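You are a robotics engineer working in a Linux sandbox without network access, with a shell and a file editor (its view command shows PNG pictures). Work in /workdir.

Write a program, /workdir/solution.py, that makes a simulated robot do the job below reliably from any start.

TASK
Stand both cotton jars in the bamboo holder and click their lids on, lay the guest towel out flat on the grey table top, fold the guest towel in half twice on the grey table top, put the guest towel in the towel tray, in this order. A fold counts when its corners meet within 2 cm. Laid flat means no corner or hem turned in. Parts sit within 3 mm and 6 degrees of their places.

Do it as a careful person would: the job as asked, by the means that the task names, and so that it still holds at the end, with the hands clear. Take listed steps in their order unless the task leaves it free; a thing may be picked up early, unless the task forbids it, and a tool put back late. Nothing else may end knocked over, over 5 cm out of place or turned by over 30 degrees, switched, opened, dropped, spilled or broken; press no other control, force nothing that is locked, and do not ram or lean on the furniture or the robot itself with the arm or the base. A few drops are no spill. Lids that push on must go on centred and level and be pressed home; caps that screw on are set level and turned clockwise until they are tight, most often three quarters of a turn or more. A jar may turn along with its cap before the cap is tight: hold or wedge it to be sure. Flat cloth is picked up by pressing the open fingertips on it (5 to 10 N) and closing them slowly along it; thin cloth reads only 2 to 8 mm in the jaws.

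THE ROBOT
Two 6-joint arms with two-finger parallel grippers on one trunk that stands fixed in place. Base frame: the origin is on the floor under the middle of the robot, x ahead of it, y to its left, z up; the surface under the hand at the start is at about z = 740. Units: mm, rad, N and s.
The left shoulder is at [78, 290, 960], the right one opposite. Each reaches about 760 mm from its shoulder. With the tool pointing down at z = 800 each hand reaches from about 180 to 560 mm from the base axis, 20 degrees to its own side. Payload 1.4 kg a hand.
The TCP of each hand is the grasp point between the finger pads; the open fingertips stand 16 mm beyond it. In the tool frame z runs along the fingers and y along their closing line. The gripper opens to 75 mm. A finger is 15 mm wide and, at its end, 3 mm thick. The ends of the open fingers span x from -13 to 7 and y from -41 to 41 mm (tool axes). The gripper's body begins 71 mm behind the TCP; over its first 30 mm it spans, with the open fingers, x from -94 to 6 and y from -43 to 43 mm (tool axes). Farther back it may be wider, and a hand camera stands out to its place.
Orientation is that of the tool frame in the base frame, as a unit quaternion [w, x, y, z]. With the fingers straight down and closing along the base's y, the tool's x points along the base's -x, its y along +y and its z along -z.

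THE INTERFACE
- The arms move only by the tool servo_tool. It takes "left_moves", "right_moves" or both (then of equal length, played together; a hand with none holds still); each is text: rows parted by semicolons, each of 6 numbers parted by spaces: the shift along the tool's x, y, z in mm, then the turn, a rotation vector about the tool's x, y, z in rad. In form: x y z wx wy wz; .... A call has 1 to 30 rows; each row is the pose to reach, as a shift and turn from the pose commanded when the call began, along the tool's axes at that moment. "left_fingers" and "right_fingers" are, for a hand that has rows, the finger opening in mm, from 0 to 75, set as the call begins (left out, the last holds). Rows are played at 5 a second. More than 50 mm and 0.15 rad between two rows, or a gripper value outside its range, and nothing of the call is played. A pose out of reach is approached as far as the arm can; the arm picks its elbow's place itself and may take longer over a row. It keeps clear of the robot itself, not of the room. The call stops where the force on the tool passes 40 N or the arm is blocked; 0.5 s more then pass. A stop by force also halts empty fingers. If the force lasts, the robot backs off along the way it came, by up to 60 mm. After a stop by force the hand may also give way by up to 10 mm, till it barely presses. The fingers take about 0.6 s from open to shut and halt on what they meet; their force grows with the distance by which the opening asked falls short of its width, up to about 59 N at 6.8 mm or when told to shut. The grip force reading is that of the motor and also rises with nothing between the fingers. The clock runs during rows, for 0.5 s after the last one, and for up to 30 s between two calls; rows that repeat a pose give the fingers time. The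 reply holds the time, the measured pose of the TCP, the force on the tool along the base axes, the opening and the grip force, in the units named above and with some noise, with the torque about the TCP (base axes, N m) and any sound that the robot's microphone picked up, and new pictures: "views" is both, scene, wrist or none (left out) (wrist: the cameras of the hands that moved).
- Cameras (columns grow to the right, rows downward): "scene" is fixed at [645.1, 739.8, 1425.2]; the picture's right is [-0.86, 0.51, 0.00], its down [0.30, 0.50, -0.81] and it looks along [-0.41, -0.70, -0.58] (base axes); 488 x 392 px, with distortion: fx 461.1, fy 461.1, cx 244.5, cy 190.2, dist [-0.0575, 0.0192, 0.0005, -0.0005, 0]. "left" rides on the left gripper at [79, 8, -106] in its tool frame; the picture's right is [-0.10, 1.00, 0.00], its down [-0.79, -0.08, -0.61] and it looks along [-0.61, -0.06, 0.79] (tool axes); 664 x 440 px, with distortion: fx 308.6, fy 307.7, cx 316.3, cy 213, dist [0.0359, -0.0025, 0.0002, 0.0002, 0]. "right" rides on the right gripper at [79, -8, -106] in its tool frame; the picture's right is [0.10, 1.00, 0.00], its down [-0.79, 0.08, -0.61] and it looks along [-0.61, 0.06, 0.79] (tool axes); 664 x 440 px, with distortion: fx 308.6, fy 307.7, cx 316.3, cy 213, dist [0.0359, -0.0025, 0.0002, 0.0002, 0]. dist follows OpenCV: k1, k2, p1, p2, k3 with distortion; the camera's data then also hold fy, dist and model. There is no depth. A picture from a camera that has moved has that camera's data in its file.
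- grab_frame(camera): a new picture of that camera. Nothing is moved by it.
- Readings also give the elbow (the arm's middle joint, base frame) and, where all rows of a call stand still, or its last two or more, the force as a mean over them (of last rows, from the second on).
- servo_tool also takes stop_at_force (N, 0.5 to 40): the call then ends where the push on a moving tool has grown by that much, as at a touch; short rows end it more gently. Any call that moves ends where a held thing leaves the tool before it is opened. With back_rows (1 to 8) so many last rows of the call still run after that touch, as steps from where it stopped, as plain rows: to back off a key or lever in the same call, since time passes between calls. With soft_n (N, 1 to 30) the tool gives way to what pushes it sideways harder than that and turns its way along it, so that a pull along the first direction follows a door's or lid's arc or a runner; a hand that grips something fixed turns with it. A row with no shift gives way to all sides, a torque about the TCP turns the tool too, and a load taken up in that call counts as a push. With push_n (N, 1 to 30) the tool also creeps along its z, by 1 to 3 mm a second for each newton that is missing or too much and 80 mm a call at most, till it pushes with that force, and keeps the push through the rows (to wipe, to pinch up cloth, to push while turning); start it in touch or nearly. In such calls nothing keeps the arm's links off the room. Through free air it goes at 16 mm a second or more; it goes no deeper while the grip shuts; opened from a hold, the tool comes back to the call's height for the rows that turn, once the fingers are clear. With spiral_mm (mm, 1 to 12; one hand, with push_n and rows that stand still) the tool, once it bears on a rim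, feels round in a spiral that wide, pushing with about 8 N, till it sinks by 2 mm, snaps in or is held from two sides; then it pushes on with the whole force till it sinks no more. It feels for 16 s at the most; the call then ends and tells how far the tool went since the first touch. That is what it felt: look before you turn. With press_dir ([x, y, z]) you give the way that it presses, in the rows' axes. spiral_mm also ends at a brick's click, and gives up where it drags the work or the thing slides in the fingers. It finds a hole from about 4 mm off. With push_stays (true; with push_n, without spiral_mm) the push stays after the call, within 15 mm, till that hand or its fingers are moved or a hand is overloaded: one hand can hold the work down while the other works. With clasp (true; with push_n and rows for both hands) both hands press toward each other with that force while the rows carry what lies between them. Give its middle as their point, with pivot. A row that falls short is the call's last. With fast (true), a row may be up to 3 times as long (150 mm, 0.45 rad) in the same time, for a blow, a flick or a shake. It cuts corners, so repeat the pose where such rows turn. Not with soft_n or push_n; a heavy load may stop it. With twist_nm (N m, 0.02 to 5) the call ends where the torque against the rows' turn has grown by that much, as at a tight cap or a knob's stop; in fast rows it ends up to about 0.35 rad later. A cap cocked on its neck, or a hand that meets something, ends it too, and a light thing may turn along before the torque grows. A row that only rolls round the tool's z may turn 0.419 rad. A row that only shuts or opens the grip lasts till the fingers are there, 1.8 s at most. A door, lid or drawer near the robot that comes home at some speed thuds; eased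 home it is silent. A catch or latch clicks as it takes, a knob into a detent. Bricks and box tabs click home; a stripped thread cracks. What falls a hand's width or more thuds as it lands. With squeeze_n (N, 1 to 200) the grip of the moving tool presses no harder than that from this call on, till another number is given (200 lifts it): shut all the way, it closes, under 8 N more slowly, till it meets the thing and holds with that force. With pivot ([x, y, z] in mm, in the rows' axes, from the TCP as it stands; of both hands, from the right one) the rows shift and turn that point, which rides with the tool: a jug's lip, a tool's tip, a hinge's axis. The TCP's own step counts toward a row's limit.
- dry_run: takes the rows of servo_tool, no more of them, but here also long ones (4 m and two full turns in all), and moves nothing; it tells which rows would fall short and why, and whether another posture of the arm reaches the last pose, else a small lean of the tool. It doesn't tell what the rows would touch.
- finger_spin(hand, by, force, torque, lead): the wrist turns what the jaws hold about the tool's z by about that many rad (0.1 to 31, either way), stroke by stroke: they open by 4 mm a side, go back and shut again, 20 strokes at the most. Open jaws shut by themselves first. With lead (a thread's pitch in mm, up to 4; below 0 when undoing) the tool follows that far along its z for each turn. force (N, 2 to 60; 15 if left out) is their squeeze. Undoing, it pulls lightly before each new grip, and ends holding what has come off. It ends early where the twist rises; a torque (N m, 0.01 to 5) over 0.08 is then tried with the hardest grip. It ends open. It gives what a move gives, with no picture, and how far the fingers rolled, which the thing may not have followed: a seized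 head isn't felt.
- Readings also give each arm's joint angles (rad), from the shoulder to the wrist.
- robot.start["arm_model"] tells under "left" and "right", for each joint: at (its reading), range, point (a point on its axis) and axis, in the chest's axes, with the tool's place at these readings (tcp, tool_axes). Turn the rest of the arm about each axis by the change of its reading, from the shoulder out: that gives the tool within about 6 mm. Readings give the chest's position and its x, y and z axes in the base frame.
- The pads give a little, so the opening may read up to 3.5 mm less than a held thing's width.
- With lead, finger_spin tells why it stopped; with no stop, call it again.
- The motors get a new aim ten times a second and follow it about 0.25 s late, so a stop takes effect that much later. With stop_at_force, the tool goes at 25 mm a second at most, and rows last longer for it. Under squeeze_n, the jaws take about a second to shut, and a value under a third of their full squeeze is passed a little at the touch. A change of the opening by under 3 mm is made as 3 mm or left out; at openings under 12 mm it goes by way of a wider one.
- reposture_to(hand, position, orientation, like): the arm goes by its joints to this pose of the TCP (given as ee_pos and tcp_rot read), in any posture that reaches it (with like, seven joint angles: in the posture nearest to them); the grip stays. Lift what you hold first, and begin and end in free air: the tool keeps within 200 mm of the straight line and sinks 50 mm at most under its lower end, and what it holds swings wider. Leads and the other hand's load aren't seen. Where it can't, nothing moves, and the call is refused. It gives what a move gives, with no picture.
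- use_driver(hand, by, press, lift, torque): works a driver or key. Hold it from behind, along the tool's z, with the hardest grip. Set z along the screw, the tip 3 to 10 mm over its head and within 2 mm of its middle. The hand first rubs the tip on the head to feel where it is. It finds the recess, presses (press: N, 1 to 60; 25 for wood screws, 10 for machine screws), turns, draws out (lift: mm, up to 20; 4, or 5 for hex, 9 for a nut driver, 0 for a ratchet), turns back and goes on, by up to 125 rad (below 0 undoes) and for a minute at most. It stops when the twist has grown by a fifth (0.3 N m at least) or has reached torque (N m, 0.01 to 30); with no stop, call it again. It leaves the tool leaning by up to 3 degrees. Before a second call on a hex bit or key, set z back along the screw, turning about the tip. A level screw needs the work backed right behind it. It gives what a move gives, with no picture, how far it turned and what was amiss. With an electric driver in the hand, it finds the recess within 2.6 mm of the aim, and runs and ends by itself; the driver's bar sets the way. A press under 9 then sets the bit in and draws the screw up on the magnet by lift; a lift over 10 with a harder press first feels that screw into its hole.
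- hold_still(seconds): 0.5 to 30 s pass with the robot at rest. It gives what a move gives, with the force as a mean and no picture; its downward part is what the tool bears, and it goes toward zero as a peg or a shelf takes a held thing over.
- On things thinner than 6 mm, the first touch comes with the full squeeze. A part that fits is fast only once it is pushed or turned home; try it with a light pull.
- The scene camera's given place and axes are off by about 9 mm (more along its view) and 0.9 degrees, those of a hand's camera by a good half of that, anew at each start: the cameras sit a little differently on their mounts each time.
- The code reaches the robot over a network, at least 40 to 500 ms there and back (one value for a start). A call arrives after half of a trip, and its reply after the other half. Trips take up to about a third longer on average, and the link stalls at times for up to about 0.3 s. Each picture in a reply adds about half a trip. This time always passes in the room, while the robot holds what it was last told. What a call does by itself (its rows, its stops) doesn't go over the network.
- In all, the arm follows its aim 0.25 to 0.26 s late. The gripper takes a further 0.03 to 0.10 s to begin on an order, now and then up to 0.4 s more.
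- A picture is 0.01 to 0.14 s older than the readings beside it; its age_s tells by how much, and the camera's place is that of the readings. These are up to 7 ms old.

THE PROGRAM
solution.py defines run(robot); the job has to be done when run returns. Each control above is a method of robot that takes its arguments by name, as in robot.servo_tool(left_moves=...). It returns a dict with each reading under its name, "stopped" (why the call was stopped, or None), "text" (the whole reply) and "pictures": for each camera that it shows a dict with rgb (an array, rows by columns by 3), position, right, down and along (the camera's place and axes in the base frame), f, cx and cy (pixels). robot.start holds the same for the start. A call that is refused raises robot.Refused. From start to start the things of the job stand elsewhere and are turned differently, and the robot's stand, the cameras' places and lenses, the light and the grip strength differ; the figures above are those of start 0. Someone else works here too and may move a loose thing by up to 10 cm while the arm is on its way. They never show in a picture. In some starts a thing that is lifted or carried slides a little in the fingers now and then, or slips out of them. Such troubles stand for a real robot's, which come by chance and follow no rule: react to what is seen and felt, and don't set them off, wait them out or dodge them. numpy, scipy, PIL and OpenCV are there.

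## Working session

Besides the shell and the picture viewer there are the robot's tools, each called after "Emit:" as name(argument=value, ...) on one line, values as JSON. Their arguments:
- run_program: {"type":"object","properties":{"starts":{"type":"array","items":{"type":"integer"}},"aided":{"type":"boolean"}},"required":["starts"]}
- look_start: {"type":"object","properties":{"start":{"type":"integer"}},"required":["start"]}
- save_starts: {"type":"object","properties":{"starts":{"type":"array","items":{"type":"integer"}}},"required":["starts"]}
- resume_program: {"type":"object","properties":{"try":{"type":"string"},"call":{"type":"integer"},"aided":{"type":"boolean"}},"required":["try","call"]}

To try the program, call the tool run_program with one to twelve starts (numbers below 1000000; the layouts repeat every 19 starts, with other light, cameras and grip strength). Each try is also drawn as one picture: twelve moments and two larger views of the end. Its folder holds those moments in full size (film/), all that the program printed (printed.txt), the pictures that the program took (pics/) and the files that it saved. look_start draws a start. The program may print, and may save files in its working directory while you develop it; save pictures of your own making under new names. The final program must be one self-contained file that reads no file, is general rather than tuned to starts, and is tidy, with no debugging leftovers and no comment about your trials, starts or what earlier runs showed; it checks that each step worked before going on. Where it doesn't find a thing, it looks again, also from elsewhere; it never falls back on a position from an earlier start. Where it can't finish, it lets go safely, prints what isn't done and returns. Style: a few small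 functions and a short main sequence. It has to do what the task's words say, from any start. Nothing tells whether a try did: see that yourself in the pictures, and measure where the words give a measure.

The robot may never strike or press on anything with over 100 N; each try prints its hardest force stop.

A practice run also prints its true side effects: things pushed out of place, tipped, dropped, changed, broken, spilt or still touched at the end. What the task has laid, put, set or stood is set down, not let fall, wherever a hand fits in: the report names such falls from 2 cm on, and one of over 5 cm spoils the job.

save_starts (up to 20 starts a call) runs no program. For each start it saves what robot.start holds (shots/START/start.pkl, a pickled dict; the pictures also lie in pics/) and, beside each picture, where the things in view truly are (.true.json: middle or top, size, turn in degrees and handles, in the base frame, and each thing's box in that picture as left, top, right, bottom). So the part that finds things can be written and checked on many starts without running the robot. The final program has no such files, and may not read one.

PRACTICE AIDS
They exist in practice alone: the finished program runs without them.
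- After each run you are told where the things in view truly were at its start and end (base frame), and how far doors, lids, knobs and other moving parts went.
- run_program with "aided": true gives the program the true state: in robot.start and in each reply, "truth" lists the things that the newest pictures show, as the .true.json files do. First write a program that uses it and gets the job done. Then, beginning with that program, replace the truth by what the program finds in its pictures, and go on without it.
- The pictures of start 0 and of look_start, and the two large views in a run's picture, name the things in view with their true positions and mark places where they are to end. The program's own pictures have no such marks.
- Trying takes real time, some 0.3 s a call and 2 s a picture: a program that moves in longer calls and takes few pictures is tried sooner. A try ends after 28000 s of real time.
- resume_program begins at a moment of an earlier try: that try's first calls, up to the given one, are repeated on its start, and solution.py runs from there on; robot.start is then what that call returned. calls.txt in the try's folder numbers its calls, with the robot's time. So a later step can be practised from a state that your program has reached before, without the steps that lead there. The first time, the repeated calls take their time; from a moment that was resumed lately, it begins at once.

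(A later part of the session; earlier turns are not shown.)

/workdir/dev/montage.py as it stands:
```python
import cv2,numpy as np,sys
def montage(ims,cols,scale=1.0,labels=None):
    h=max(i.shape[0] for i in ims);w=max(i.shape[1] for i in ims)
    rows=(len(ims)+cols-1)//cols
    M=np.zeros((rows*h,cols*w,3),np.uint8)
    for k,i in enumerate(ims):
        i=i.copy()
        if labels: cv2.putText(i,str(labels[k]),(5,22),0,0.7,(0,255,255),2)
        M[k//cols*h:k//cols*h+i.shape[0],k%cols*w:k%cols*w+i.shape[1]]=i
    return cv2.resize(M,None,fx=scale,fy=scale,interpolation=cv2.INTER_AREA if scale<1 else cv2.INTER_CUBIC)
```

```bash
cd /workdir; cat src/p5_jars.py; cat dev/build.sh; cat dev/logwrap.py; cat dev/e46.py
```

```text
# ---------------------------------------------------------------- jars and lids

SQUEEZE = 40
EASY_REACH = 655
LONG_SLIDE = 12
TILTS = np.radians([0, 10, -10, 20, -20, 30, -30, 38, -40, 45, 50, 55, 60])
# For picking up and for letting go: the jaws' opening; and the width that they then hold.
Jaws = namedtuple("Jaws", "taking leaving width")
JAWS = {"lid": Jaws(46, 34, 16), "green jar": Jaws(75, 66, 49), "white jar": Jaws(75, 66, 49)}
Plan = namedtuple("Plan", "cost thing arm tilt take_yaw put_yaw", defaults=[None] * 5)
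IN_HAND = np.array([2.0, 2.0, 3.0, 0.015, 0.015, 0.3])


class Lost(Failed):
    """A thing is not where it was thought to be; the arguments are the thing and other places to try."""


def hand_on(kind, place, yaw, tilt):
    """The tool's pose when it holds a jar by its wall, or a lid by its knob, that stands at a place."""
    rotation = aimed(yaw, tilt)
    if kind == "lid":
        height, pad = LID_TOP + 1.5 + 7 * np.cos(tilt) + 6 * abs(np.sin(tilt)), [0, 0, 9]
    else:
        height, pad = 40 + 8 * abs(np.sin(tilt)), [-3, 0, 3]
    return frame(place + UP * height - rotation @ pad, rotation)


def backed(pose, distance):
    return pose @ frame([0, 0, -distance])


def best_yaw(scene, arm, thing, place, tilt, opening):
    """The cost and heading of the best way to hold a thing at a place with some tilt."""
    best = (np.inf, 0.0)
    touching = [t for t in scene.things if t is thing or t.kind == "towel" or length(t.place[:2] - place[:2]) < 10]
    free = copy.copy(arm)
    free.held = None
    for swerve in sorted(np.radians(np.arange(-90, 91, 15)), key=abs):
        yaw = arm.bearing(place) + swerve
        pose = hand_on(thing.kind, place, yaw, tilt)
        slack = min(arm.slack(p) for p in (pose, backed(pose, 85), shifted(pose, 40 * UP)))
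        barred = any(length(twist_of(inverse(pose) @ other) * np.repeat([1, 100], 3)) < 30 for other in scene.barred)
        if slack < 0.03 or abs(swerve) > best[0] or barred:
            continue
        room = min(scene.room(free, backed(pose, back), opening, touching) for back in (0, 45, 95))
        if room > 3:
            best = min(best, (abs(swerve) + 0.15 * max(0, 14 - room) + 6 * max(0, 0.25 - slack), yaw))
    return best


def plan_carry(scene, thing, source, target):
    """The easiest way to carry a thing from one place to another in one grip; endless cost if none."""
    jaws, best = JAWS[thing.kind], Plan(np.inf)
    for arm, tilt in itertools.product(scene.rig.arms, TILTS):
        lean = 2 * abs(tilt) + 10 * max(0, tilt - 0.8) * (thing.kind == "lid")
        if lean < best.cost and max(arm.distance(source), arm.distance(target)) < 740:
            put_cost, put_yaw = best_yaw(scene, arm, thing, target, tilt, jaws.leaving)
            if put_cost < best.cost:
                take_cost, take_yaw = best_yaw(scene, arm, thing, source, tilt, jaws.taking)
                best = min(best, Plan(lean + take_cost + put_cost, thing, arm, tilt, take_yaw, put_yaw), key=by_first)
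    return best


def free_places(scene, near, count):
    """Places on the table, within easy reach and with room round them, the nearest first."""
    places = [at_height(p, TABLE) for p in Grid(near, 420, 60).places.reshape(-1, 2)]
    places = [p for p in places if 260 < min(arm.distance(p) for arm in scene.rig.arms) < 560
              and scene.inside_table(p) > 60 and min(scene.gap(p[None]), p[0] - 190) > 65]
    return sorted(places, key=lambda p: length(p[:2] - near[:2]))[:count]


def plan_relay(scene, thing, target):
    """A free place from which a thing is easily brought to its target: the cost in all, and the plan to get there."""
    best = (np.inf, None, None)
    for place in free_places(scene, (thing.place + target) / 2, 20):
        onward = plan_carry(scene, thing, place, target).cost
        if onward < best[0]:
            plan = plan_carry(scene, thing, thing.place, place)
            best = min(best, (onward + plan.cost, place, plan), key=by_first)
    return best


def holding(arm):
    return -5 < arm.opening - JAWS[arm.held.kind].width < 3


def take(scene, plan):
    """Close in on a thing, looking at it twice on the way, and grip it."""
    rig, arm, thing, jaws = scene.rig, plan.arm, plan.thing, JAWS[plan.thing.kind]
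    scene.park(rig.other(arm))

    def grip(back):
        return backed(hand_on(thing.kind, thing.place, plan.take_yaw, plan.tilt), back)

    view = scene.look({arm: grip(95)}, fingers=75)[0]
    off = scene.refind(view, thing)
    DBG("take", thing.kind, off, thing.place)
    if off is None or off > 15:
        raise Lost(thing)
    rig.move({arm: [grip(50)]}, step=20, fingers=max(60, jaws.taking))
    off = scene.refind(rig.views(arm)[0], thing)
    DBG("take", thing.kind, off, thing.place)
    if off is not None and off <= 10:
        rig.move({arm: [grip(back) for back in (30, 20, 12, 8, 4, 2, 0)]}, 10, fingers=jaws.taking)
    if length(arm.place - grip(0)[:3, 3]) > 8:
        scene.barred += [grip(0)] * rig.stopped
        rig.move({arm: [backed(arm.pose, 45)]})
        raise Lost(thing)
    DBG("at grip", twist_of(inverse(grip(0)) @ arm.pose)[:3])
    arm.held = Thing(thing.kind, inverse(arm.pose) @ thing.pose)
    arm.held.pose[1, 3] = 0
    rig.stay([arm], 6, fingers=0, squeeze_n=SQUEEZE)
    scene.moved(thing, thing.pose)
    scene.things.remove(thing)


def let_go(scene, arm, thing, place):
    """Open the fingers, rise clear and draw back; the thing is thought to stand at a place then."""
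    scene.rig.stay([arm], 4, fingers=JAWS[thing.kind].leaving)
    arm.held, thing.pose = None, frame(place)
    scene.things.append(thing)
    scene.rig.move({arm: [shifted(backed(arm.pose, back), up * UP) for back, up in ((0, 5), (0, 10), (5, 12), (80, 12))]}, 20)


def check_grip(scene, plan):
    """If the thing has left the fingers, it is somewhere on the way here."""
    if not holding(plan.arm):
        DBG("DROPPED", plan.arm.opening, NEWS())
        here, source = plan.arm.place, plan.thing.place
        let_go(scene, plan.arm, plan.thing, at_height(here, TABLE))
        raise Lost(plan.thing, source, (here + source) / 2)


def see_held(view):
    """Measure how far the held thing has slid in the fingers; a jar's outline tells only of a long slide."""
    arm, held = view.arm, view.arm.held
    slides = [(0, 0, 0), (5, 0, 0), (10, 0, 0)]
    if held.kind != "lid":
        slides = itertools.product(range(0, 45, 7), (0, 10), (0, 0.2, -0.2))
    best = (0.4, held.pose)
    for down, aside, swing in slides:
        guess = nudge([aside, 0, 0, 0, swing, 0]) @ held.pose @ frame(-down * UP)
        found = fit(view, held.kind, arm.pose @ guess, 8, IN_HAND)
        if convincing(found, 0.25, 0):
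            pose = arm.mount @ found.seen
            best = max(best, (found.matched + 0.1 * (length(pose[:3, 3] - held.place) < 10), pose), key=by_first)
    slid = length(best[1][:3, 3] - held.place)
    DBG("held", held.kind, (best[1] - held.pose)[:3, 3], 57 * twist_of(inverse(held.pose) @ best[1])[3:], "%.2f" % best[0])
    if held.kind == "lid" or slid > LONG_SLIDE:
        held.pose = best[1]
    return slid


def upright_at(arm, place, yaw):
    """The tool's pose that stands what it holds upright at a place."""
    tool = inverse(arm.held.pose)
    return frame(place, about_z(yaw - heading(tool[:, 1]) + np.pi / 2)) @ tool


def foot(arm):
    return (arm.pose @ arm.held.pose)[:3, 3]


def hover(scene, plan, place):
    """Carry the held thing close to a place; give the view from there, less that thing, and how far it has slid."""
    arm = plan.arm
    goal = upright_at(arm, place, plan.put_yaw)
    poses = [shifted(backed(goal, back), up * UP) for back, up in ((65, 0), (50, 22), (30, 40), (0, 50))]
    check_grip(scene, plan)
    scene.park(scene.rig.other(arm))
    for _ in range(2):
        stopped = scene.go({arm: next((p for p in poses if scene.room(arm, p) > 10), poses[-1])}, step=23, rest=1)
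        check_grip(scene, plan)
        if not stopped:
            break
    view = scene.rig.views(arm)[0]
    slid = see_held(view)
    return view.without([Thing(arm.held.kind, arm.pose @ arm.held.pose).body]), slid


def lower(scene, plan, place, depth):
    """Lower the held thing into a hole of some depth, feeling round if it meets the rim; tell whether it is in."""
    rig, arm = scene.rig, plan.arm
    over = upright_at(arm, place + (depth + 7) * UP, plan.put_yaw)
    rig.move({arm: [raised(over, (arm.place[2] + over[2, 3]) / 2), over]}, step=5, stop_at_force=18)
    for force in (14, 22):
        check_grip(scene, plan)
        rig.move({arm: [upright_at(arm, place - (2 if depth else 12) * UP, plan.put_yaw)]}, step=3, stop_at_force=force)
        DBG("down", rig.stopped, foot(arm) - place, arm.force)
        if foot(arm)[2] - place[2] < (4 if depth else 8):
            return True
        if see_held(rig.views(arm)[0]) > LONG_SLIDE:
            return False
        if depth:
            rig.stay([arm], 4, push_n=10, spiral_mm=5, press_dir=(-UP @ arm.pose[:3, :3]).round(4).tolist())
            DBG("spiral", foot(arm) - place, arm.force, NEWS())
    return foot(arm)[2] - place[2] < 4


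def click(rig, arm):
    """Press the held lid down, harder the second time, till it is heard to snap home."""
    for force in (25, 32):
        if "snap" not in rig.heard:
            rig.press(arm, force)
            DBG("click", force, foot(arm), arm.force, NEWS())
    return "snap" in rig.heard


def pockets(scene):
    return carry(scene.one("holder").pose, [[x, 0, POCKET_FLOOR] for x in (-POCKET_SPACING, POCKET_SPACING)])


def reach_to(scene, place):
    return min(arm.distance(place) for arm in scene.rig.arms)


def seated(scene, kinds, index):
    return [thing for thing in scene.all(*kinds) if thing.seat == index]


def seat(scene, kind, index):
    """What a jar or lid is to stand on at one of the pockets, where exactly, and how deep it sinks in."""
    if kind != "lid":
        return scene.one("holder"), pockets(scene)[index], HOLDER_TOP - POCKET_FLOOR
    jar = seated(scene, JARS, index)[0]
    return jar, jar.place + UP * (JAR_HEIGHT - LID_PLUG), LID_PLUG


def bring_home(scene, plan, index):
    """Bring the held thing into its seat, measuring that on the way; tell whether it got there."""
    rig, arm, thing, holder, searched = scene.rig, plan.arm, plan.thing, scene.one("holder"), False
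    for _ in range(5):
        support, place, _ = seat(scene, thing.kind, index)
        cost, yaw = best_yaw(scene, arm, thing, place, plan.tilt, JAWS[thing.kind].leaving)
        if cost == np.inf:
            break
        plan, before = plan._replace(put_yaw=yaw), support.pose
        view, slid = hover(scene, plan, place)
        if slid > LONG_SLIDE:
            break
        off = scene.refind(view, support)
        DBG("support", support.kind, off, support.place)
        if not searched and (off is None or off > 10 and support is not holder):
            support.pose, searched = before, True
            scene.search(holder)
        elif off is None or off <= 10:
            rig.heard, searched = "", False
            done = lower(scene, plan, *seat(scene, thing.kind, index)[1:]) and (thing.kind != "lid" or click(rig, arm))
            scene.moved(holder, holder.pose)
            if done:
                return True
            rig.move({arm: [shifted(arm.pose, 25 * UP)]}, step=10)
    return False


def put_aside(scene, plan, places):
    """Set the held thing down on the table, at the first of some places that the hand gets to."""
    for place in places:
        cost, yaw = best_yaw(scene, plan.arm, plan.thing, place, plan.tilt, JAWS[plan.thing.kind].leaving)
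        if cost < np.inf:
            plan = plan._replace(put_yaw=yaw)
            hover(scene, plan, place)
            if not lower(scene, plan, place, 0):
                lower(scene, plan, place, 0)
            return let_go(scene, plan.arm, plan.thing, place)
    raise Failed("there is no place to put the %s down" % plan.thing.kind)


def draw_holder(scene, arm):
    """If a pocket is beyond easy reach, draw the holder nearer by the jar that a hand holds in it."""
    holder, far = scene.one("holder"), max(pockets(scene), key=lambda p: reach_to(scene, p))
    if reach_to(scene, far) <= EASY_REACH + 10:
        return
    outline = carry(holder.pose, np.vstack([ring(36, 0, x) for x in (-50, 0, 50)]))
    pulls = [at_height(-toward(one.bearing(far) + aside) * (one.distance(far) - EASY_REACH) / np.cos(aside), 0)
             for one in scene.rig.arms for aside in (0, 0.35, -0.35, 0.7, -0.7)]
    pulls = [pull for pull in pulls if arm.slack(shifted(arm.pose, pull)) > 0] or [np.zeros(3)]
    others = scene.all("towel", "holder") + [jar for jar in scene.all(*JARS) if jar.seat is not None]
    pull = max(pulls, key=lambda pull: min(25, scene.gap(outline + pull, others)) - 0.1 * length(pull))
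    DBG("pull", pull)
    scene.rig.move({arm: [shifted(arm.pose, pull + 2 * UP)]}, step=6)
    scene.moved(holder, shifted(holder.pose, pull))


def fill_pocket(scene, kinds, empty):
    """Carry the handiest loose jar or lid to an empty seat, or else to a place from which that is easier."""
    index = next((k for k in empty if reach_to(scene, pockets(scene)[k]) < EASY_REACH + 40), empty[-1])
    place = seat(scene, kinds[0], index)[1]
    loose = seated(scene, kinds, None)
    loose = [thing for thing in loose if thing.place[2] > TABLE + 1] or loose
    plan = min((plan_carry(scene, thing, thing.place, place) for thing in loose), key=by_first)
    if plan.cost > 3:
        cost, aside, relay = min((plan_relay(scene, thing, place) for thing in loose), key=by_first)
        if cost < plan.cost:
            DBG("RELAY", relay.thing.kind, relay.arm.name, np.degrees(relay[3:]), aside)
            take(scene, relay)
            return put_aside(scene, relay, [aside] + free_places(scene, aside, 20))
    if plan.cost == np.inf:
        raise Failed("no hand can bring a %s to the holder" % loose[0].kind)
    DBG("PLAN", plan.thing.kind, plan.arm.name, np.degrees(plan[3:]), plan.cost)
    take(scene, plan)
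    home = bring_home(scene, plan, index)
    if home and kinds == JARS:
        draw_holder(scene, plan.arm)
        if index != empty[0]:
            scene.rig.move({plan.arm: [shifted(plan.arm.pose, 30 * UP)]}, step=8)
            index = next((k for k in empty if bring_home(scene, plan, k)), None)
    if not home or index is None:
        return put_aside(scene, plan, free_places(scene, plan.thing.place, 40))
    let_go(scene, plan.arm, plan.thing, seat(scene, plan.thing.kind, index)[1])
    plan.thing.seat = index
    confirm(scene, plan.arm, plan.thing)


def confirm(scene, arm, thing):
    """See that a jar or lid sits in its seat; if not, it counts as loose again."""
    view, holder = scene.rig.views(arm)[0], scene.one("holder")
    DBG("holder", scene.refind(view, holder))
    for again in (False, True):
        if again:
            view = scene.search(holder)
        pose = scene.measure(view, thing)
        DBG("confirm", pose is not None and pose[:3, 3] - thing.place)
        if pose is not None and length(pose[:3, 3] - thing.place) < 6:
            return
    thing.pose, thing.seat = frame(at_height(thing.place, TABLE)), None
    raise Lost(thing)


def fill_holder(scene, kinds):
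    """Give each pocket its jar, or each jar its lid, the farther one first."""
    for _ in range(12):
        empty = [k for k in (0, 1) if not seated(scene, kinds, k)]
        if not empty:
            return
        try:
            fill_pocket(scene, kinds, sorted(empty, key=lambda k: -reach_to(scene, pockets(scene)[k])))
        except Lost as lost:
            DBG("lost")
            scene.search(lost.args[0], lost.args[1:])
    raise Failed("a %s would not go into its place" % kinds[0])
#!/bin/bash
# usage: build.sh main.py [resume folder] [calls]
cd /workdir; cat src/p[1-6]_*.py $1 dev/logwrap.py > solution.py
if [ -n "$2" ]; then python3 -c "import sys;sys.path.insert(0,'dev');import lg;lg.link('/workdir/runs/$2')"; echo "RESUME = ('/workdir/runs/$2', $3)" >> solution.py; fi
python3 -c "import solution"


# ---------------------------------------------------------------- DEV ONLY
import pickle, time, traceback, os, glob
np.set_printoptions(precision=1, suppress=True, linewidth=200)
def _load(folder):
    L = pickle.load(open(folder + '/log.pkl', 'rb'))
    return L
def _pics(folder, r):
    r = dict(r)
    if r.get('pictures'):
        r['pictures'] = {k: dict(v, rgb=cv2.imread('%s/pics/%s' % (folder, v['file']))[..., ::-1].copy()) for k, v in r['pictures'].items()}
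    return r
class Logged:
    def __init__(s, robot, folder=None, upto=0):
        s.robot = robot; s.log = []; s.n = 0; s.folder = folder; s.old = _load(folder)[:upto + 1] if folder else []
        s.Refused = robot.Refused if robot else ValueError; s.t0 = time.time()
        s.start = _pics(folder, s.old[0][2]) if folder else robot.start
        s.keep('start', {}, s.start)
    def keep(s, name, k, r):
        r = dict(r); s.last = r
        if r.get('pictures'):
            if len(s.log) < len(s.old): r['pictures'] = s.old[len(s.log)][2]['pictures']
            else:
                r['pictures'] = {c: dict({a: b for a, b in p.items() if a != 'rgb'}, sum=int(p['rgb'][::7, ::7].sum())) for c, p in r['pictures'].items()}
        s.log.append((name, k, r))
    def __getattr__(s, name):
        def call(**k):
            if len(s.log) < len(s.old): r = _pics(s.folder, s.old[len(s.log)][2])
            elif s.robot is None: raise KeyboardInterrupt
            else: r = getattr(s.robot, name)(**k)
            s.keep(name, k, r); return r
        return call
    def save(s): pickle.dump(s.log, open('log.pkl', 'wb'))
_run = run
def run(robot):
    global LOG
    LOG = Logged(robot, *RESUME)
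    try: _run(LOG)
    except Exception as e: open('err.txt', 'w').write(traceback.format_exc()); print(repr(e)[:100], [f.name for f in traceback.extract_tb(e.__traceback__)][2:8])
    finally: LOG.save(); 'SCENE' in globals() and save_state(); print('calls', len(LOG.log), 'clock', LOG.last.get('clock'), 'real %.0f' % (time.time() - LOG.t0))
RESUME = ()
def DBG(*a):
    with open('dbg.txt', 'a') as f: print('[%d]' % (len(LOG.log) - 1), *['%.1f' % x if isinstance(x, float) else x for x in a], file=f)
def NEWS():
    r = LOG.last
    return {k: r[k] for k in r if k not in LOG.start and k not in ('truth',) and 'mean force' not in k and 'joints allow' not in k and 'so far' not in k} or ''
def true_towel():
    """the towel's own corners, in the program's frame"""
    seen = dict(SEEN)
    for _, _, r in LOG.log:
        for t in r.get('truth') or []: seen[t['name']] = t
    if 'guest towel' not in seen or 'towel tray' not in seen or 'bamboo holder' not in seen: return None
    A = np.array([seen[n]['centre'][:2] for n in ('bamboo holder', 'towel tray')]); B = np.array([SCENE.one(k).place[:2] for k in ('holder', 'tray')])
    R = about_z(heading(B[1] - B[0]) - heading(A[1] - A[0]))
    return (np.array(seen['guest towel']['own_corners']) - np.r_[A.mean(0), 0]) @ R.T + np.r_[B.mean(0), 0], seen['guest towel']['lies_open']
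def TRUE(*arms):
    t = true_towel()
    if t is None: return ''
    return ' '.join([str(t[0].round().astype(int).tolist()).replace(' ', ''), str(t[1])] + ['%s%s' % (a.name[0], str(fingertips(a.pose).round().astype(int).tolist()).replace(' ', '')) for a in arms])
def SHOW(views, cloth):
    g = cloth.grid; tot = 0; w = 1e-6
    for v in views:
        im = []
        for c in range(3):
            x, s = v.from_above(v.picture['rgb'][..., c] / v.arm.white[c], g, TABLE + 2); im.append(x)
        tot = tot + np.dstack(im) * s[..., None] ** 8; w = w + s[..., None] ** 8
    im = np.ascontiguousarray(np.clip(tot / w * 210, 0, 255).astype(np.uint8)[..., ::-1])
    for p, h in zip(cloth.outline, cloth.hidden): im[tuple(g.index(p).round().astype(int).clip(0, len(im) - 1)[::-1])] = (255, 0, 255) if h else (0, 0, 0)
    im = np.ascontiguousarray(im.swapaxes(0, 1)[::-1, ::-1])
    px = lambda p: (len(im) - 1 - g.index(p)[::-1]).round().astype(int).tolist()
    for c in cloth.corners:
        cv2.line(im, px(c.place), px(c.place + 45 * c.inward), (0, 255, 255), 1); cv2.putText(im, '%.1f' % c.flaw, px(c.place - 25 * c.inward), 0, 0.4, (0, 0, 0))
    t = true_towel()
    if t:
        for k, p in enumerate(t[0]): cv2.circle(im, px(p), 2, (0, 0, 255), -1); cv2.putText(im, str(k), px(p + 6), 0, 0.4, (0, 0, 255))
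    cv2.imwrite('top_%03d.png' % (len(LOG.log) - 1), im)
    DBG('seen', len(views), 'views', TRUE())
def variant(table):
    for k in range(1000):
        try: os.mkdir('/workdir/tmp/queue/%d' % k)
        except FileExistsError: continue
        print('variant', k, table[k % len(table)]); DBG('variant', table[k % len(table)]); return table[k % len(table)]
def restore(run):
    """scene as at the end of a logged run, from its saved state"""
    global SCENE
    st = pickle.load(open('/workdir/runs/%s/state.pkl' % run, 'rb'))
    rig = Rig(LOG); SCENE = Scene(rig)
    for a, d in zip(rig.arms, st['arms']): a.errors, a.mount, a.white = d
    for k, p, s in st['things']: t = Thing(k, p); t.seat = s; SCENE.things.append(t)
    global SEEN; SEEN = st['truth']
    return rig, SCENE
SEEN = {}
def save_state(path='state.pkl'):
    seen = dict(SEEN)
    for _, _, r in LOG.log:
        for t in r.get('truth') or []: seen[t['name']] = t
    pickle.dump(dict(arms=[(a.errors, a.mount, a.white) for a in SCENE.rig.arms], things=[(t.kind, t.pose, t.seat) for t in SCENE.things], truth=seen), open(path, 'wb'))
def SNAP(tag, *arms):
    r = LOG.grab_frame(camera='scene')
    p = r['pictures']['scene']
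    cv2.imwrite('snap_%03d_%s.png' % (len(LOG.log) - 1, tag), p['rgb'][..., ::-1])
    DBG(tag, TRUE(*arms))
def REL(away=None):
    t = true_towel()
    if t is None: return ''
    T = t[0]; o = T[np.argmin(T[:, 2])]
    d = lambda a, b: int(round(length((T[a] - T[b])[:2])))
    return 'REL %s short %d %d long %d %d diag %d %d open %.2f' % (str([[int(round(v)) for v in (p - [o[0], o[1], 740])] for p in T]).replace(' ', ''), d(0, 1), d(2, 3), d(1, 2), d(0, 3), d(0, 2), d(1, 3), t[1])
def HANG():
    t = true_towel()
    if t is None: return ''
    T = t[0]; top = np.argsort(-T[:, 2])[:2]
    return 'lengths %s' % [int(length(T[k] - T[k ^ 1])) for k in sorted(top, key=lambda k: -T[k, 1])]
class TimeUp(Exception): pass
BUDGET, AGAIN = 1e9, 0
def LIMIT():
    if time.time() - LOG.t0 > BUDGET: raise TimeUp
def ENOUGH():
    DBG('SUCCESS'); return time.time() - LOG.t0 > AGAIN
def snap(tag, arm):
    if not SNAPS: return
    r = LOG.grab_frame(camera=arm.name)
    cv2.imwrite('snap_%03d_%s.png' % (len(LOG.log), tag), r['pictures'][arm.name]['rgb'][..., ::-1])
SNAPS = True
def view_from(scene, place, direction, distance=250):
    best = None
    for arm in scene.rig.arms:
        for swerve in np.radians(np.arange(-105, 106, 15)):
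            pose = scene.viewpoint(arm, place, distance, swerve)
            if pose is not None:
                off = unit((pose @ arm.mount)[:3, 3] - place)
                score = off @ unit(at_height(direction, 1.6))
                if best is None or score > best[0]: best = score, arm, pose, off
    if best is None: return None
    _, arm, pose, off = best
    scene.park(scene.rig.other(arm))
    v = scene.look({arm: pose}, room=60, fingers=75)[0]
    DBG('CLOSE', arm.name, 'place', place, 'dir', 100 * direction, 'off', 100 * off, 'cam', twist_of(v.camera).round(5).tolist(), TRUE())
    return v
def CLOSE(corner):
    DBG('CORNER', corner.place.round(1).tolist(), corner.axes.round(3).tolist())
    view_from(SCENE, at_height(corner.place + [25, 25] @ corner.axes, TABLE + 12), np.array([1e-3, 0]), 255)
    view_from(SCENE, at_height(corner.place + [140, 70] @ corner.axes, TABLE + 12), np.array([1e-3, 0]), 290)
def Q(tag, arm, axes, origin=None):
    """own corners: u out of the open end, v out of the hems, from the bottom layer's"""
    T = true_towel()[0][ORDER]; f = fingertips(arm.pose)
    P = np.c_[-(T - T[0])[:, :2] @ axes.T, T[:, 2] - TABLE]
    DBG('%-6s op %.1f tips %s' % (tag, arm.opening, np.r_[-axes @ (f - T[0])[:2], f[2] - TABLE].round()), str(P.round().astype(int).tolist()).replace(' ', ''), 'max %.0f' % length(T[:, None, :2] - T[:, :2]).max())
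def fold2(scene, ends, V):
    rig, (_, arm, grip, goal) = scene.rig, plan_second_fold(scene, ends)
    axes = np.array([-grip.inward, unit(grip.aside)])
    scene.park(rig.other(arm))
    if not grasp(scene, {arm: grip}): raise Failed('no grip')
    Q('lifted', arm, axes)
    bring(scene, {arm: [at_height(grip.edge + ahead * grip.inward + inn * axes[1], TABLE + height) for ahead, inn, height in V['up']]}, {arm: grip}, step=18)
    for stage in V['stages']:
        Q('stage', arm, axes)
        seen = corner_again(rig.views(arm)[0], goal, axes, 11)
        goal = goal if seen is None else seen
        bring(scene, {arm: [at_height(goal + inn * axes[1] - short * grip.inward, TABLE + height) for short, inn, height in stage]}, {arm: grip}, step=15)
    Q('over', arm, axes)
    rig.stay([arm], 3, fingers=28)
    Q('open', arm, axes)
    rig.move({arm: [shifted(arm.aim, at_height(0.4 * up * grip.inward, up)) for up in (15, 35, 70)]}, step=10)
    Q('off', arm, axes)
    return arm, axes, goal
def drag(scene, corner):
    rig = scene.rig
    _, arm, grip, way = plan_drag(scene, closed_end(corner))
    scene.park(rig.other(arm))
    axes = corner.axes
    if not grasp(scene, {arm: grip}): raise Failed('no grip')
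    Q('bitten', arm, axes)
    y0 = heading(arm.pose[:2, 1])
    for k in (0, 1, 3, 4, 5, 7, 10, 13):
        rig.move({arm: way[drag.k:k + 1]}, step=12); drag.k = k + 1
        T = true_towel()[0][ORDER]
        a = heading(T[0] - fingertips(arm.pose)) - np.arcsin(70 / length((T[0] - fingertips(arm.pose))[:2]))* SIGN
        Q('way%d' % k, arm, np.array([-toward(a), -SIGN * left_of(toward(a))]))
        if k in (1, 4, 10): snap('way%d' % k, arm)
    slip_out(scene, arm, way[-1])
    cloth = see_towel(scene, scene.one('tray').place[:2], 18)
    outward = unit(scene.one('tray').place - fingertips(way[-1]))[:2]
    corner = open_corner(cloth.box(outward), outward - left_of(outward))
    Q('end', arm, corner.axes); neat(cloth, outward, PACKET)
    DBG(" tips middle", carry(inverse(scene.one('tray').pose), at_height(cloth.box(outward).mean(0), 0))[:2], "turn", np.degrees(np.arcsin(corner.axes[0] @ scene.one('tray').pose[:2, 0])))
drag.k = 0; SIGN = -1
def run(robot):
    global ORDER, SECOND, PIVOT, SINK, RISE, OVER
    V = variant([dict(inset=55, bite=25), dict(inset=45, bite=22, spine=(35, 13, [56, 43, 31, 22, 0], 0.66, 8, 14)), dict(inset=70, bite=25, rise=[(128, 60, 0.66), (70, 135, 0.3)])])
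    n, b = V['inset'], V['bite']
    V = dict(V, up=[(25, 0, 100), (40, 0, 230)], stages=[[(192, n, 190), (132, n - 4, 140)], [(77, n - 6, 85)], [(36, n - 4, 50), (b - 23, n - 3, 24)]])
    SECOND = SECOND._replace(inset=n); BITES[2] = (b, 6.1, [b + 18, b + 6, b - 5, 0], 0.4, 7, 11)
    PIVOT, SINK, OVER = 75, [(90, 118, 0.5), (122, 66, 0.66), (138, 28, 0.66)], 0.3
    BITES[4] = V.get('spine', BITES[4]); RISE = V.get('rise', RISE)
    rig, scene = restore('090_start80'); away = AWAY
    strip = np.array([[477.0, 66.0], [468.0, -363.0], [321.0, 69.0], [312.0, -359.0]])
    T = true_towel()[0]; left = np.argsort(-T[:, 1])[:2]; a = left[T[left, 2].argmin()]; ORDER = [a, a ^ 1, 3 - (a ^ 1), 3 - a]
    arm, axes, goal = fold2(scene, strip[:2], V)
    cloth = see_towel(scene, strip.mean(0), 12); neat(cloth, away, PACKET)
    drag(scene, open_corner(cloth.box(away), away + left_of(away)))
AWAY = np.array([1., 0])
```

```bash
cd /workdir; cat dev/closeset.py; cat tmp/t74.py | head -30; cat tmp/t53.py; cat dev/lay4.py; cat dev/lg.py | head -60
```

```text
"""collects the close views with true corners"""
import sys,glob,re,json,numpy as np,cv2
sys.path.insert(0,'/workdir/dev');import lg
from scipy.spatial.transform import Rotation
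def samples(*runs):
    for d in sorted(sum([glob.glob('/workdir/runs/%s*'%r) for r in runs],[])):
        try: D=open(d+'/dbg.txt').read().split('\n');L=lg.link(d)
        except OSError: continue
        cur=None;state=''
        for l in D+['[0] CORNER end']:
            if not l.startswith('['): continue
            c=int(l.split(']')[0][1:]);t=l.split('] ',1)[-1]
            if t.startswith(('FOLD2','TRAY')): state=t[:5].strip()
            if t.startswith('CORNER'):
                if cur and cur['views']: yield cur
                if 'end' in t: break
                a,b=t[7:].split('] [[');cur=dict(run=d.split('/')[-1],call=c,state=state,place=np.array(json.loads(a+']')),axes=np.array(json.loads('[['+b)),views=[])
            if t.startswith('CLOSE') and cur:
                arm=t.split()[1];tw=np.array(json.loads(re.search(r'cam (\[.*?\])',t).group(1)));T=np.array(json.loads(re.search(r'(\[\[.*?\]\])',t).group(1)),float)
                p=L[c][2]['pictures'][arm];C=np.eye(4);C[:3,3]=tw[:3];C[:3,:3]=Rotation.from_rotvec(tw[3:]).as_matrix()
                cur['views'].append(dict(p,rgb=lg.rgb(d,p),cam=C,arm=arm));cur['true']=T[np.argsort(T[:,2])]
def pixels(v,P):
    q=(P-v['cam'][:3,3])@v['cam'][:3,:3];x,y=q[...,0]/q[...,2],q[...,1]/q[...,2];r2=x*x+y*y;g=1+v['dist'][0]*r2+v['dist'][1]*r2*r2
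    return np.stack([v['f']*x*g+v['cx'],v['fy']*y*g+v['cy']],-1)
def crop(v,T,half=60,k=3,marks=True):
    px=pixels(v,T);c=px.mean(0);M=np.array([[k,0,k*(half-c[0])],[0,k,k*(half-c[1])]],float)
    im=cv2.warpAffine(v['rgb'][...,::-1].copy(),M,(2*half*k,2*half*k),flags=cv2.INTER_CUBIC)
    if marks:
        for p,col in zip(px,[(0,0,255),(0,165,255),(0,255,255),(255,0,255)]): cv2.circle(im,tuple((M@np.r_[p,1]).round().astype(int).tolist()),3,col,-1)
    return im
if __name__=='__main__':
    S=[s for s in samples(*sys.argv[2:]) if eval(sys.argv[1])];print(len(S));ims=[];lab=[]
    for s in S[:15]:
        for v in s['views']: ims.append(crop(v,s['true']));lab.append('%s:%d'%(s['run'][-2:],s['call']))
    cv2.imwrite('/workdir/tmp/v.png',lg.montage(ims,5,1,lab))
import sys,pickle;sys.path.insert(0,'/workdir/dev')
from closeset import *
def rect(v,s,z,lo=-25,hi=125):
    st=np.arange(lo,hi,1.0);g=np.dstack(np.meshgrid(st,st))@s['axes']+s['place']
    px=pixels(v,np.dstack([g,np.full(g.shape[:2],z)])).astype(np.float32)
    L=cv2.GaussianBlur(v['rgb'].astype(np.float32),(0,0),0.7)
    return cv2.remap(L,px,None,cv2.INTER_LINEAR)
if __name__=='__main__':
    S=list(samples('090'));pickle.dump(S,open('tmp/S90.pkl','wb'));ims=[];lab=[]
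    for s in [s for s in S if s['state']==sys.argv[1]]:
        z=760+6*(s['state']=='TRAY');v=s['views'][0]
        im=rect(v,s,z);L=np.log(im[...,1:].mean(-1)+4);m=np.median(L[70:110,70:110])
        g=np.clip(128+(L-m)*330,0,255).astype(np.uint8);g=cv2.resize(np.dstack([g]*3),None,fx=2.2,fy=2.2,interpolation=cv2.INTER_CUBIC)
        for p,col in zip(s['true'],[(0,0,255),(0,165,255),(0,255,255),(255,0,255)]):
            q=(p[:2]-s['place'])@s['axes'].T;cv2.circle(g,tuple(((q+25.5)*2.2).round().astype(int).tolist()),2,col,-1)
        ims.append(g);lab.append('%s:%d'%(s['run'][-2:],s['call']))
    cv2.imwrite('/workdir/tmp/v.png',lg.montage(ims,5,1,lab))
import sys;sys.path.insert(0,'/workdir/tmp');from t13 import *
ims=[]
class Stop(Exception):pass
for s in range(19):
    sc,tw=layout(s);t0=time.time();print(s,end=' ');rig=sc.rig
    im=np.full((300,400,3),255,np.uint8);px=lambda p:np.stack([200-np.asarray(p)[...,1]/4,260-np.asarray(p)[...,0]/4],-1).round().astype(np.int32)
    def draw(col):
      for t in sc.things:
        z=S.KINDS[t.kind].size
        if len(z)==2: cv2.polylines(im,[px(S.carry(t.pose,np.array([[1,1,0],[1,-1,0],[-1,-1,0],[-1,1,0]])*[z[0]/2,z[1]/2,0]))],True,col)
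    draw((190,190,190))
    def move(ways,*a,**k):
        for arm,w in ways.items(): arm.joints=arm.to_joints(w[-1]);arm.order=arm.built(w[-1])
        return False
    rig.move=move;rig.stay=lambda*a,**k:False;sc.search=lambda*a:None;sc.park=lambda*a:None;sc.go=lambda g,**k:move({a:[p] for a,p in g.items()})
    heap=S.Thing('towel',S.frame([*tw[:,:2].mean(0),740]));sc.things.append(heap);homes={t:t.pose for t in sc.all('tray','holder')}
    cv2.rectangle(im,px([168,437]).tolist(),px([-68,-437]).tolist(),(150,150,150))
    try:
        S.make_room(sc);draw((0,0,0));sc.things.remove(heap)
        st=S.find_station(sc);F=S.station_points(st,np.array([1,-1,1,-1])*206,np.array([1,1,-1,-1])*145);cv2.polylines(im,[px(F[[0,1,3,2]])],True,(160,160,0),2)
        P=S.plan_second_fold(sc,F[2:]+190*st.away);print('f2',P.arm.name,'tilt %.0f'%np.degrees(P.grip.tilt),end=' ')
        M=S.plan_drag(sc,S.closed_end(S.OpenCorner(P.goal,np.array([-P.grip.inward,S.unit(P.grip.aside)]))));print('lift %.0f'%np.degrees(M.grip.tilt),[int(np.degrees(np.arcsin(p[2,1]))) for p in M.goal],end=' ')
        S.put_back(sc,homes)
    except S.Failed as e:print(e,end='')
    print('%.1fs'%(time.time()-t0));ims.append(im)
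cv2.imwrite('tmp/v.png',montage(ims,5,0.8,[str(i) for i in range(19)]))
"""fold and drag: layers' offsets (u out of the open end, v out of the hems), layers by topology"""
import sys,glob,re,json,numpy as np
def rel(l): return np.array(json.loads(re.search(r'REL (\[\[.*?\]\])',l).group(1)),float)
def spread(P): return np.linalg.norm(P[:,None,:2]-P[:,:2],axis=-1).max()
for d in sorted(sum([glob.glob('/workdir/runs/%s*'%r) for r in sys.argv[1:]],[])):
    try: L=open(d+'/dbg.txt').read().split('\n')
    except OSError: continue
    print(d.split('/')[-1],re.sub(r'[ ()]','',L[0])[10:60],'rounds',sum('ROUND' in l for l in L))
    st=None;ax=None
    for l in L:
        t=l.split('] ',1)[-1]
        if t.startswith(('FOLD1','FOLD2','TRAY')): st=t[:5]
        if t.startswith('ROUND'): st=None
        if t.startswith('CORNER'): ax=np.array(json.loads('[['+t.split('[[')[1]))
        if t.startswith('beyond'): bey=t
        if t.startswith(('no ','STOPPED','SUCCESS')): print('     ',l[:100])
        if st and t.startswith('box'):
            P=rel(l);sides=re.search(r'\]\] (\[.*?\] fill ....)',l).group(1)
            if st=='FOLD1': print('   F1',l.split()[0],sides,re.search(r'short \d+ \d+',l).group(0));st=None;continue
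            if st=='FOLD2': a=P[:,2].argmin();order=[a,a^1,(a^1)^3 if 0 else [3,2,1,0][a^1],[3,2,1,0][a]]
            Q=P[order];Q=np.c_[-(Q-Q[0])[:,:2]@ax.T,Q[:,2]]
            print('  ',st[:2]+st[-1],l.split()[0],sides,str(Q.round().astype(int).tolist()).replace(' ',''),'max %.0f'%spread(P),bey if st=='TRAY' else '');st=None
import pickle,glob,os,cv2,numpy as np,sys
sys.path.insert(0,'/workdir/dev')
from montage import montage
def link(folder):
    """names the picture files in a log"""
    f=folder+'/log.pkl';L=pickle.load(open(f,'rb'));todo=[p for _,_,r in L for p in (r.get('pictures') or {}).values() if 'file' not in p]
    if todo:
        S={int(cv2.imread(g)[::7,::7].sum()):os.path.basename(g) for g in glob.glob(folder+'/pics/*.png')}
        for p in todo: p['file']=S.get(p['sum'])
        pickle.dump(L,open(f,'wb'))
    return L
def rgb(folder,p): return cv2.imread(folder+'/pics/'+p['file'])[...,::-1].copy()
if __name__=='__main__':
    cols=int(sys.argv[1]);sc=float(sys.argv[2]);ims=[];lab=[]
    for a in sys.argv[3:]:
        run,idx=a.split('=',1);F='/workdir/runs/'+run;L=link(F)
        P=[(i,c,p) for i,(_,_,r) in enumerate(L) for c,p in (r.get('pictures') or {}).items()]
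        for i,c,p in P:
            if eval(idx or '1'): ims.append(rgb(F,p)[...,::-1]);lab.append('%s:%d%s'%(run.split('start')[-1],i,c[0]))
    cv2.imwrite('/workdir/tmp/v.png',montage(ims,cols,sc,lab))
```

```bash
cd /workdir; ls runs/090_start88; ls runs | wc -l; cat tmp/t73.py; grep -il "someone\|moved by" runs/*/*.txt | head
```

```text
calls.txt
dbg.txt
film
film.png
log.pkl
pics
printed.txt
solution.py
state.pkl
top_097.png
top_107.png
top_132.png
top_144.png
top_156.png
top_176.png
top_196.png
top_221.png
top_236.png
top_254.png
top_274.png
top_288.png
top_298.png
top_313.png
top_337.png
top_352.png
top_363.png
top_381.png
top_395.png
top_406.png
top_417.png
top_428.png
top_439.png
203
import sys,pickle,numpy as np
L=pickle.load(open('runs/%s/log.pkl'%sys.argv[1],'rb'));last={}
for k,(n,a,r) in enumerate(L):
    for t in r.get('truth') or []:
        if t['name'] in ('towel tray','bamboo holder'):
            c=np.r_[t['centre'][:2],t.get('turn',t.get('yaw',0)) or 0]
            if t['name'] not in last or np.abs(c-last[t['name']]).max()>3: print(k,t['name'],c,'L',np.round(r['left_ee_pos']),'R',np.round(r['right_ee_pos']),r['right_opening'],r['stopped']);last[t['name']]=c
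```

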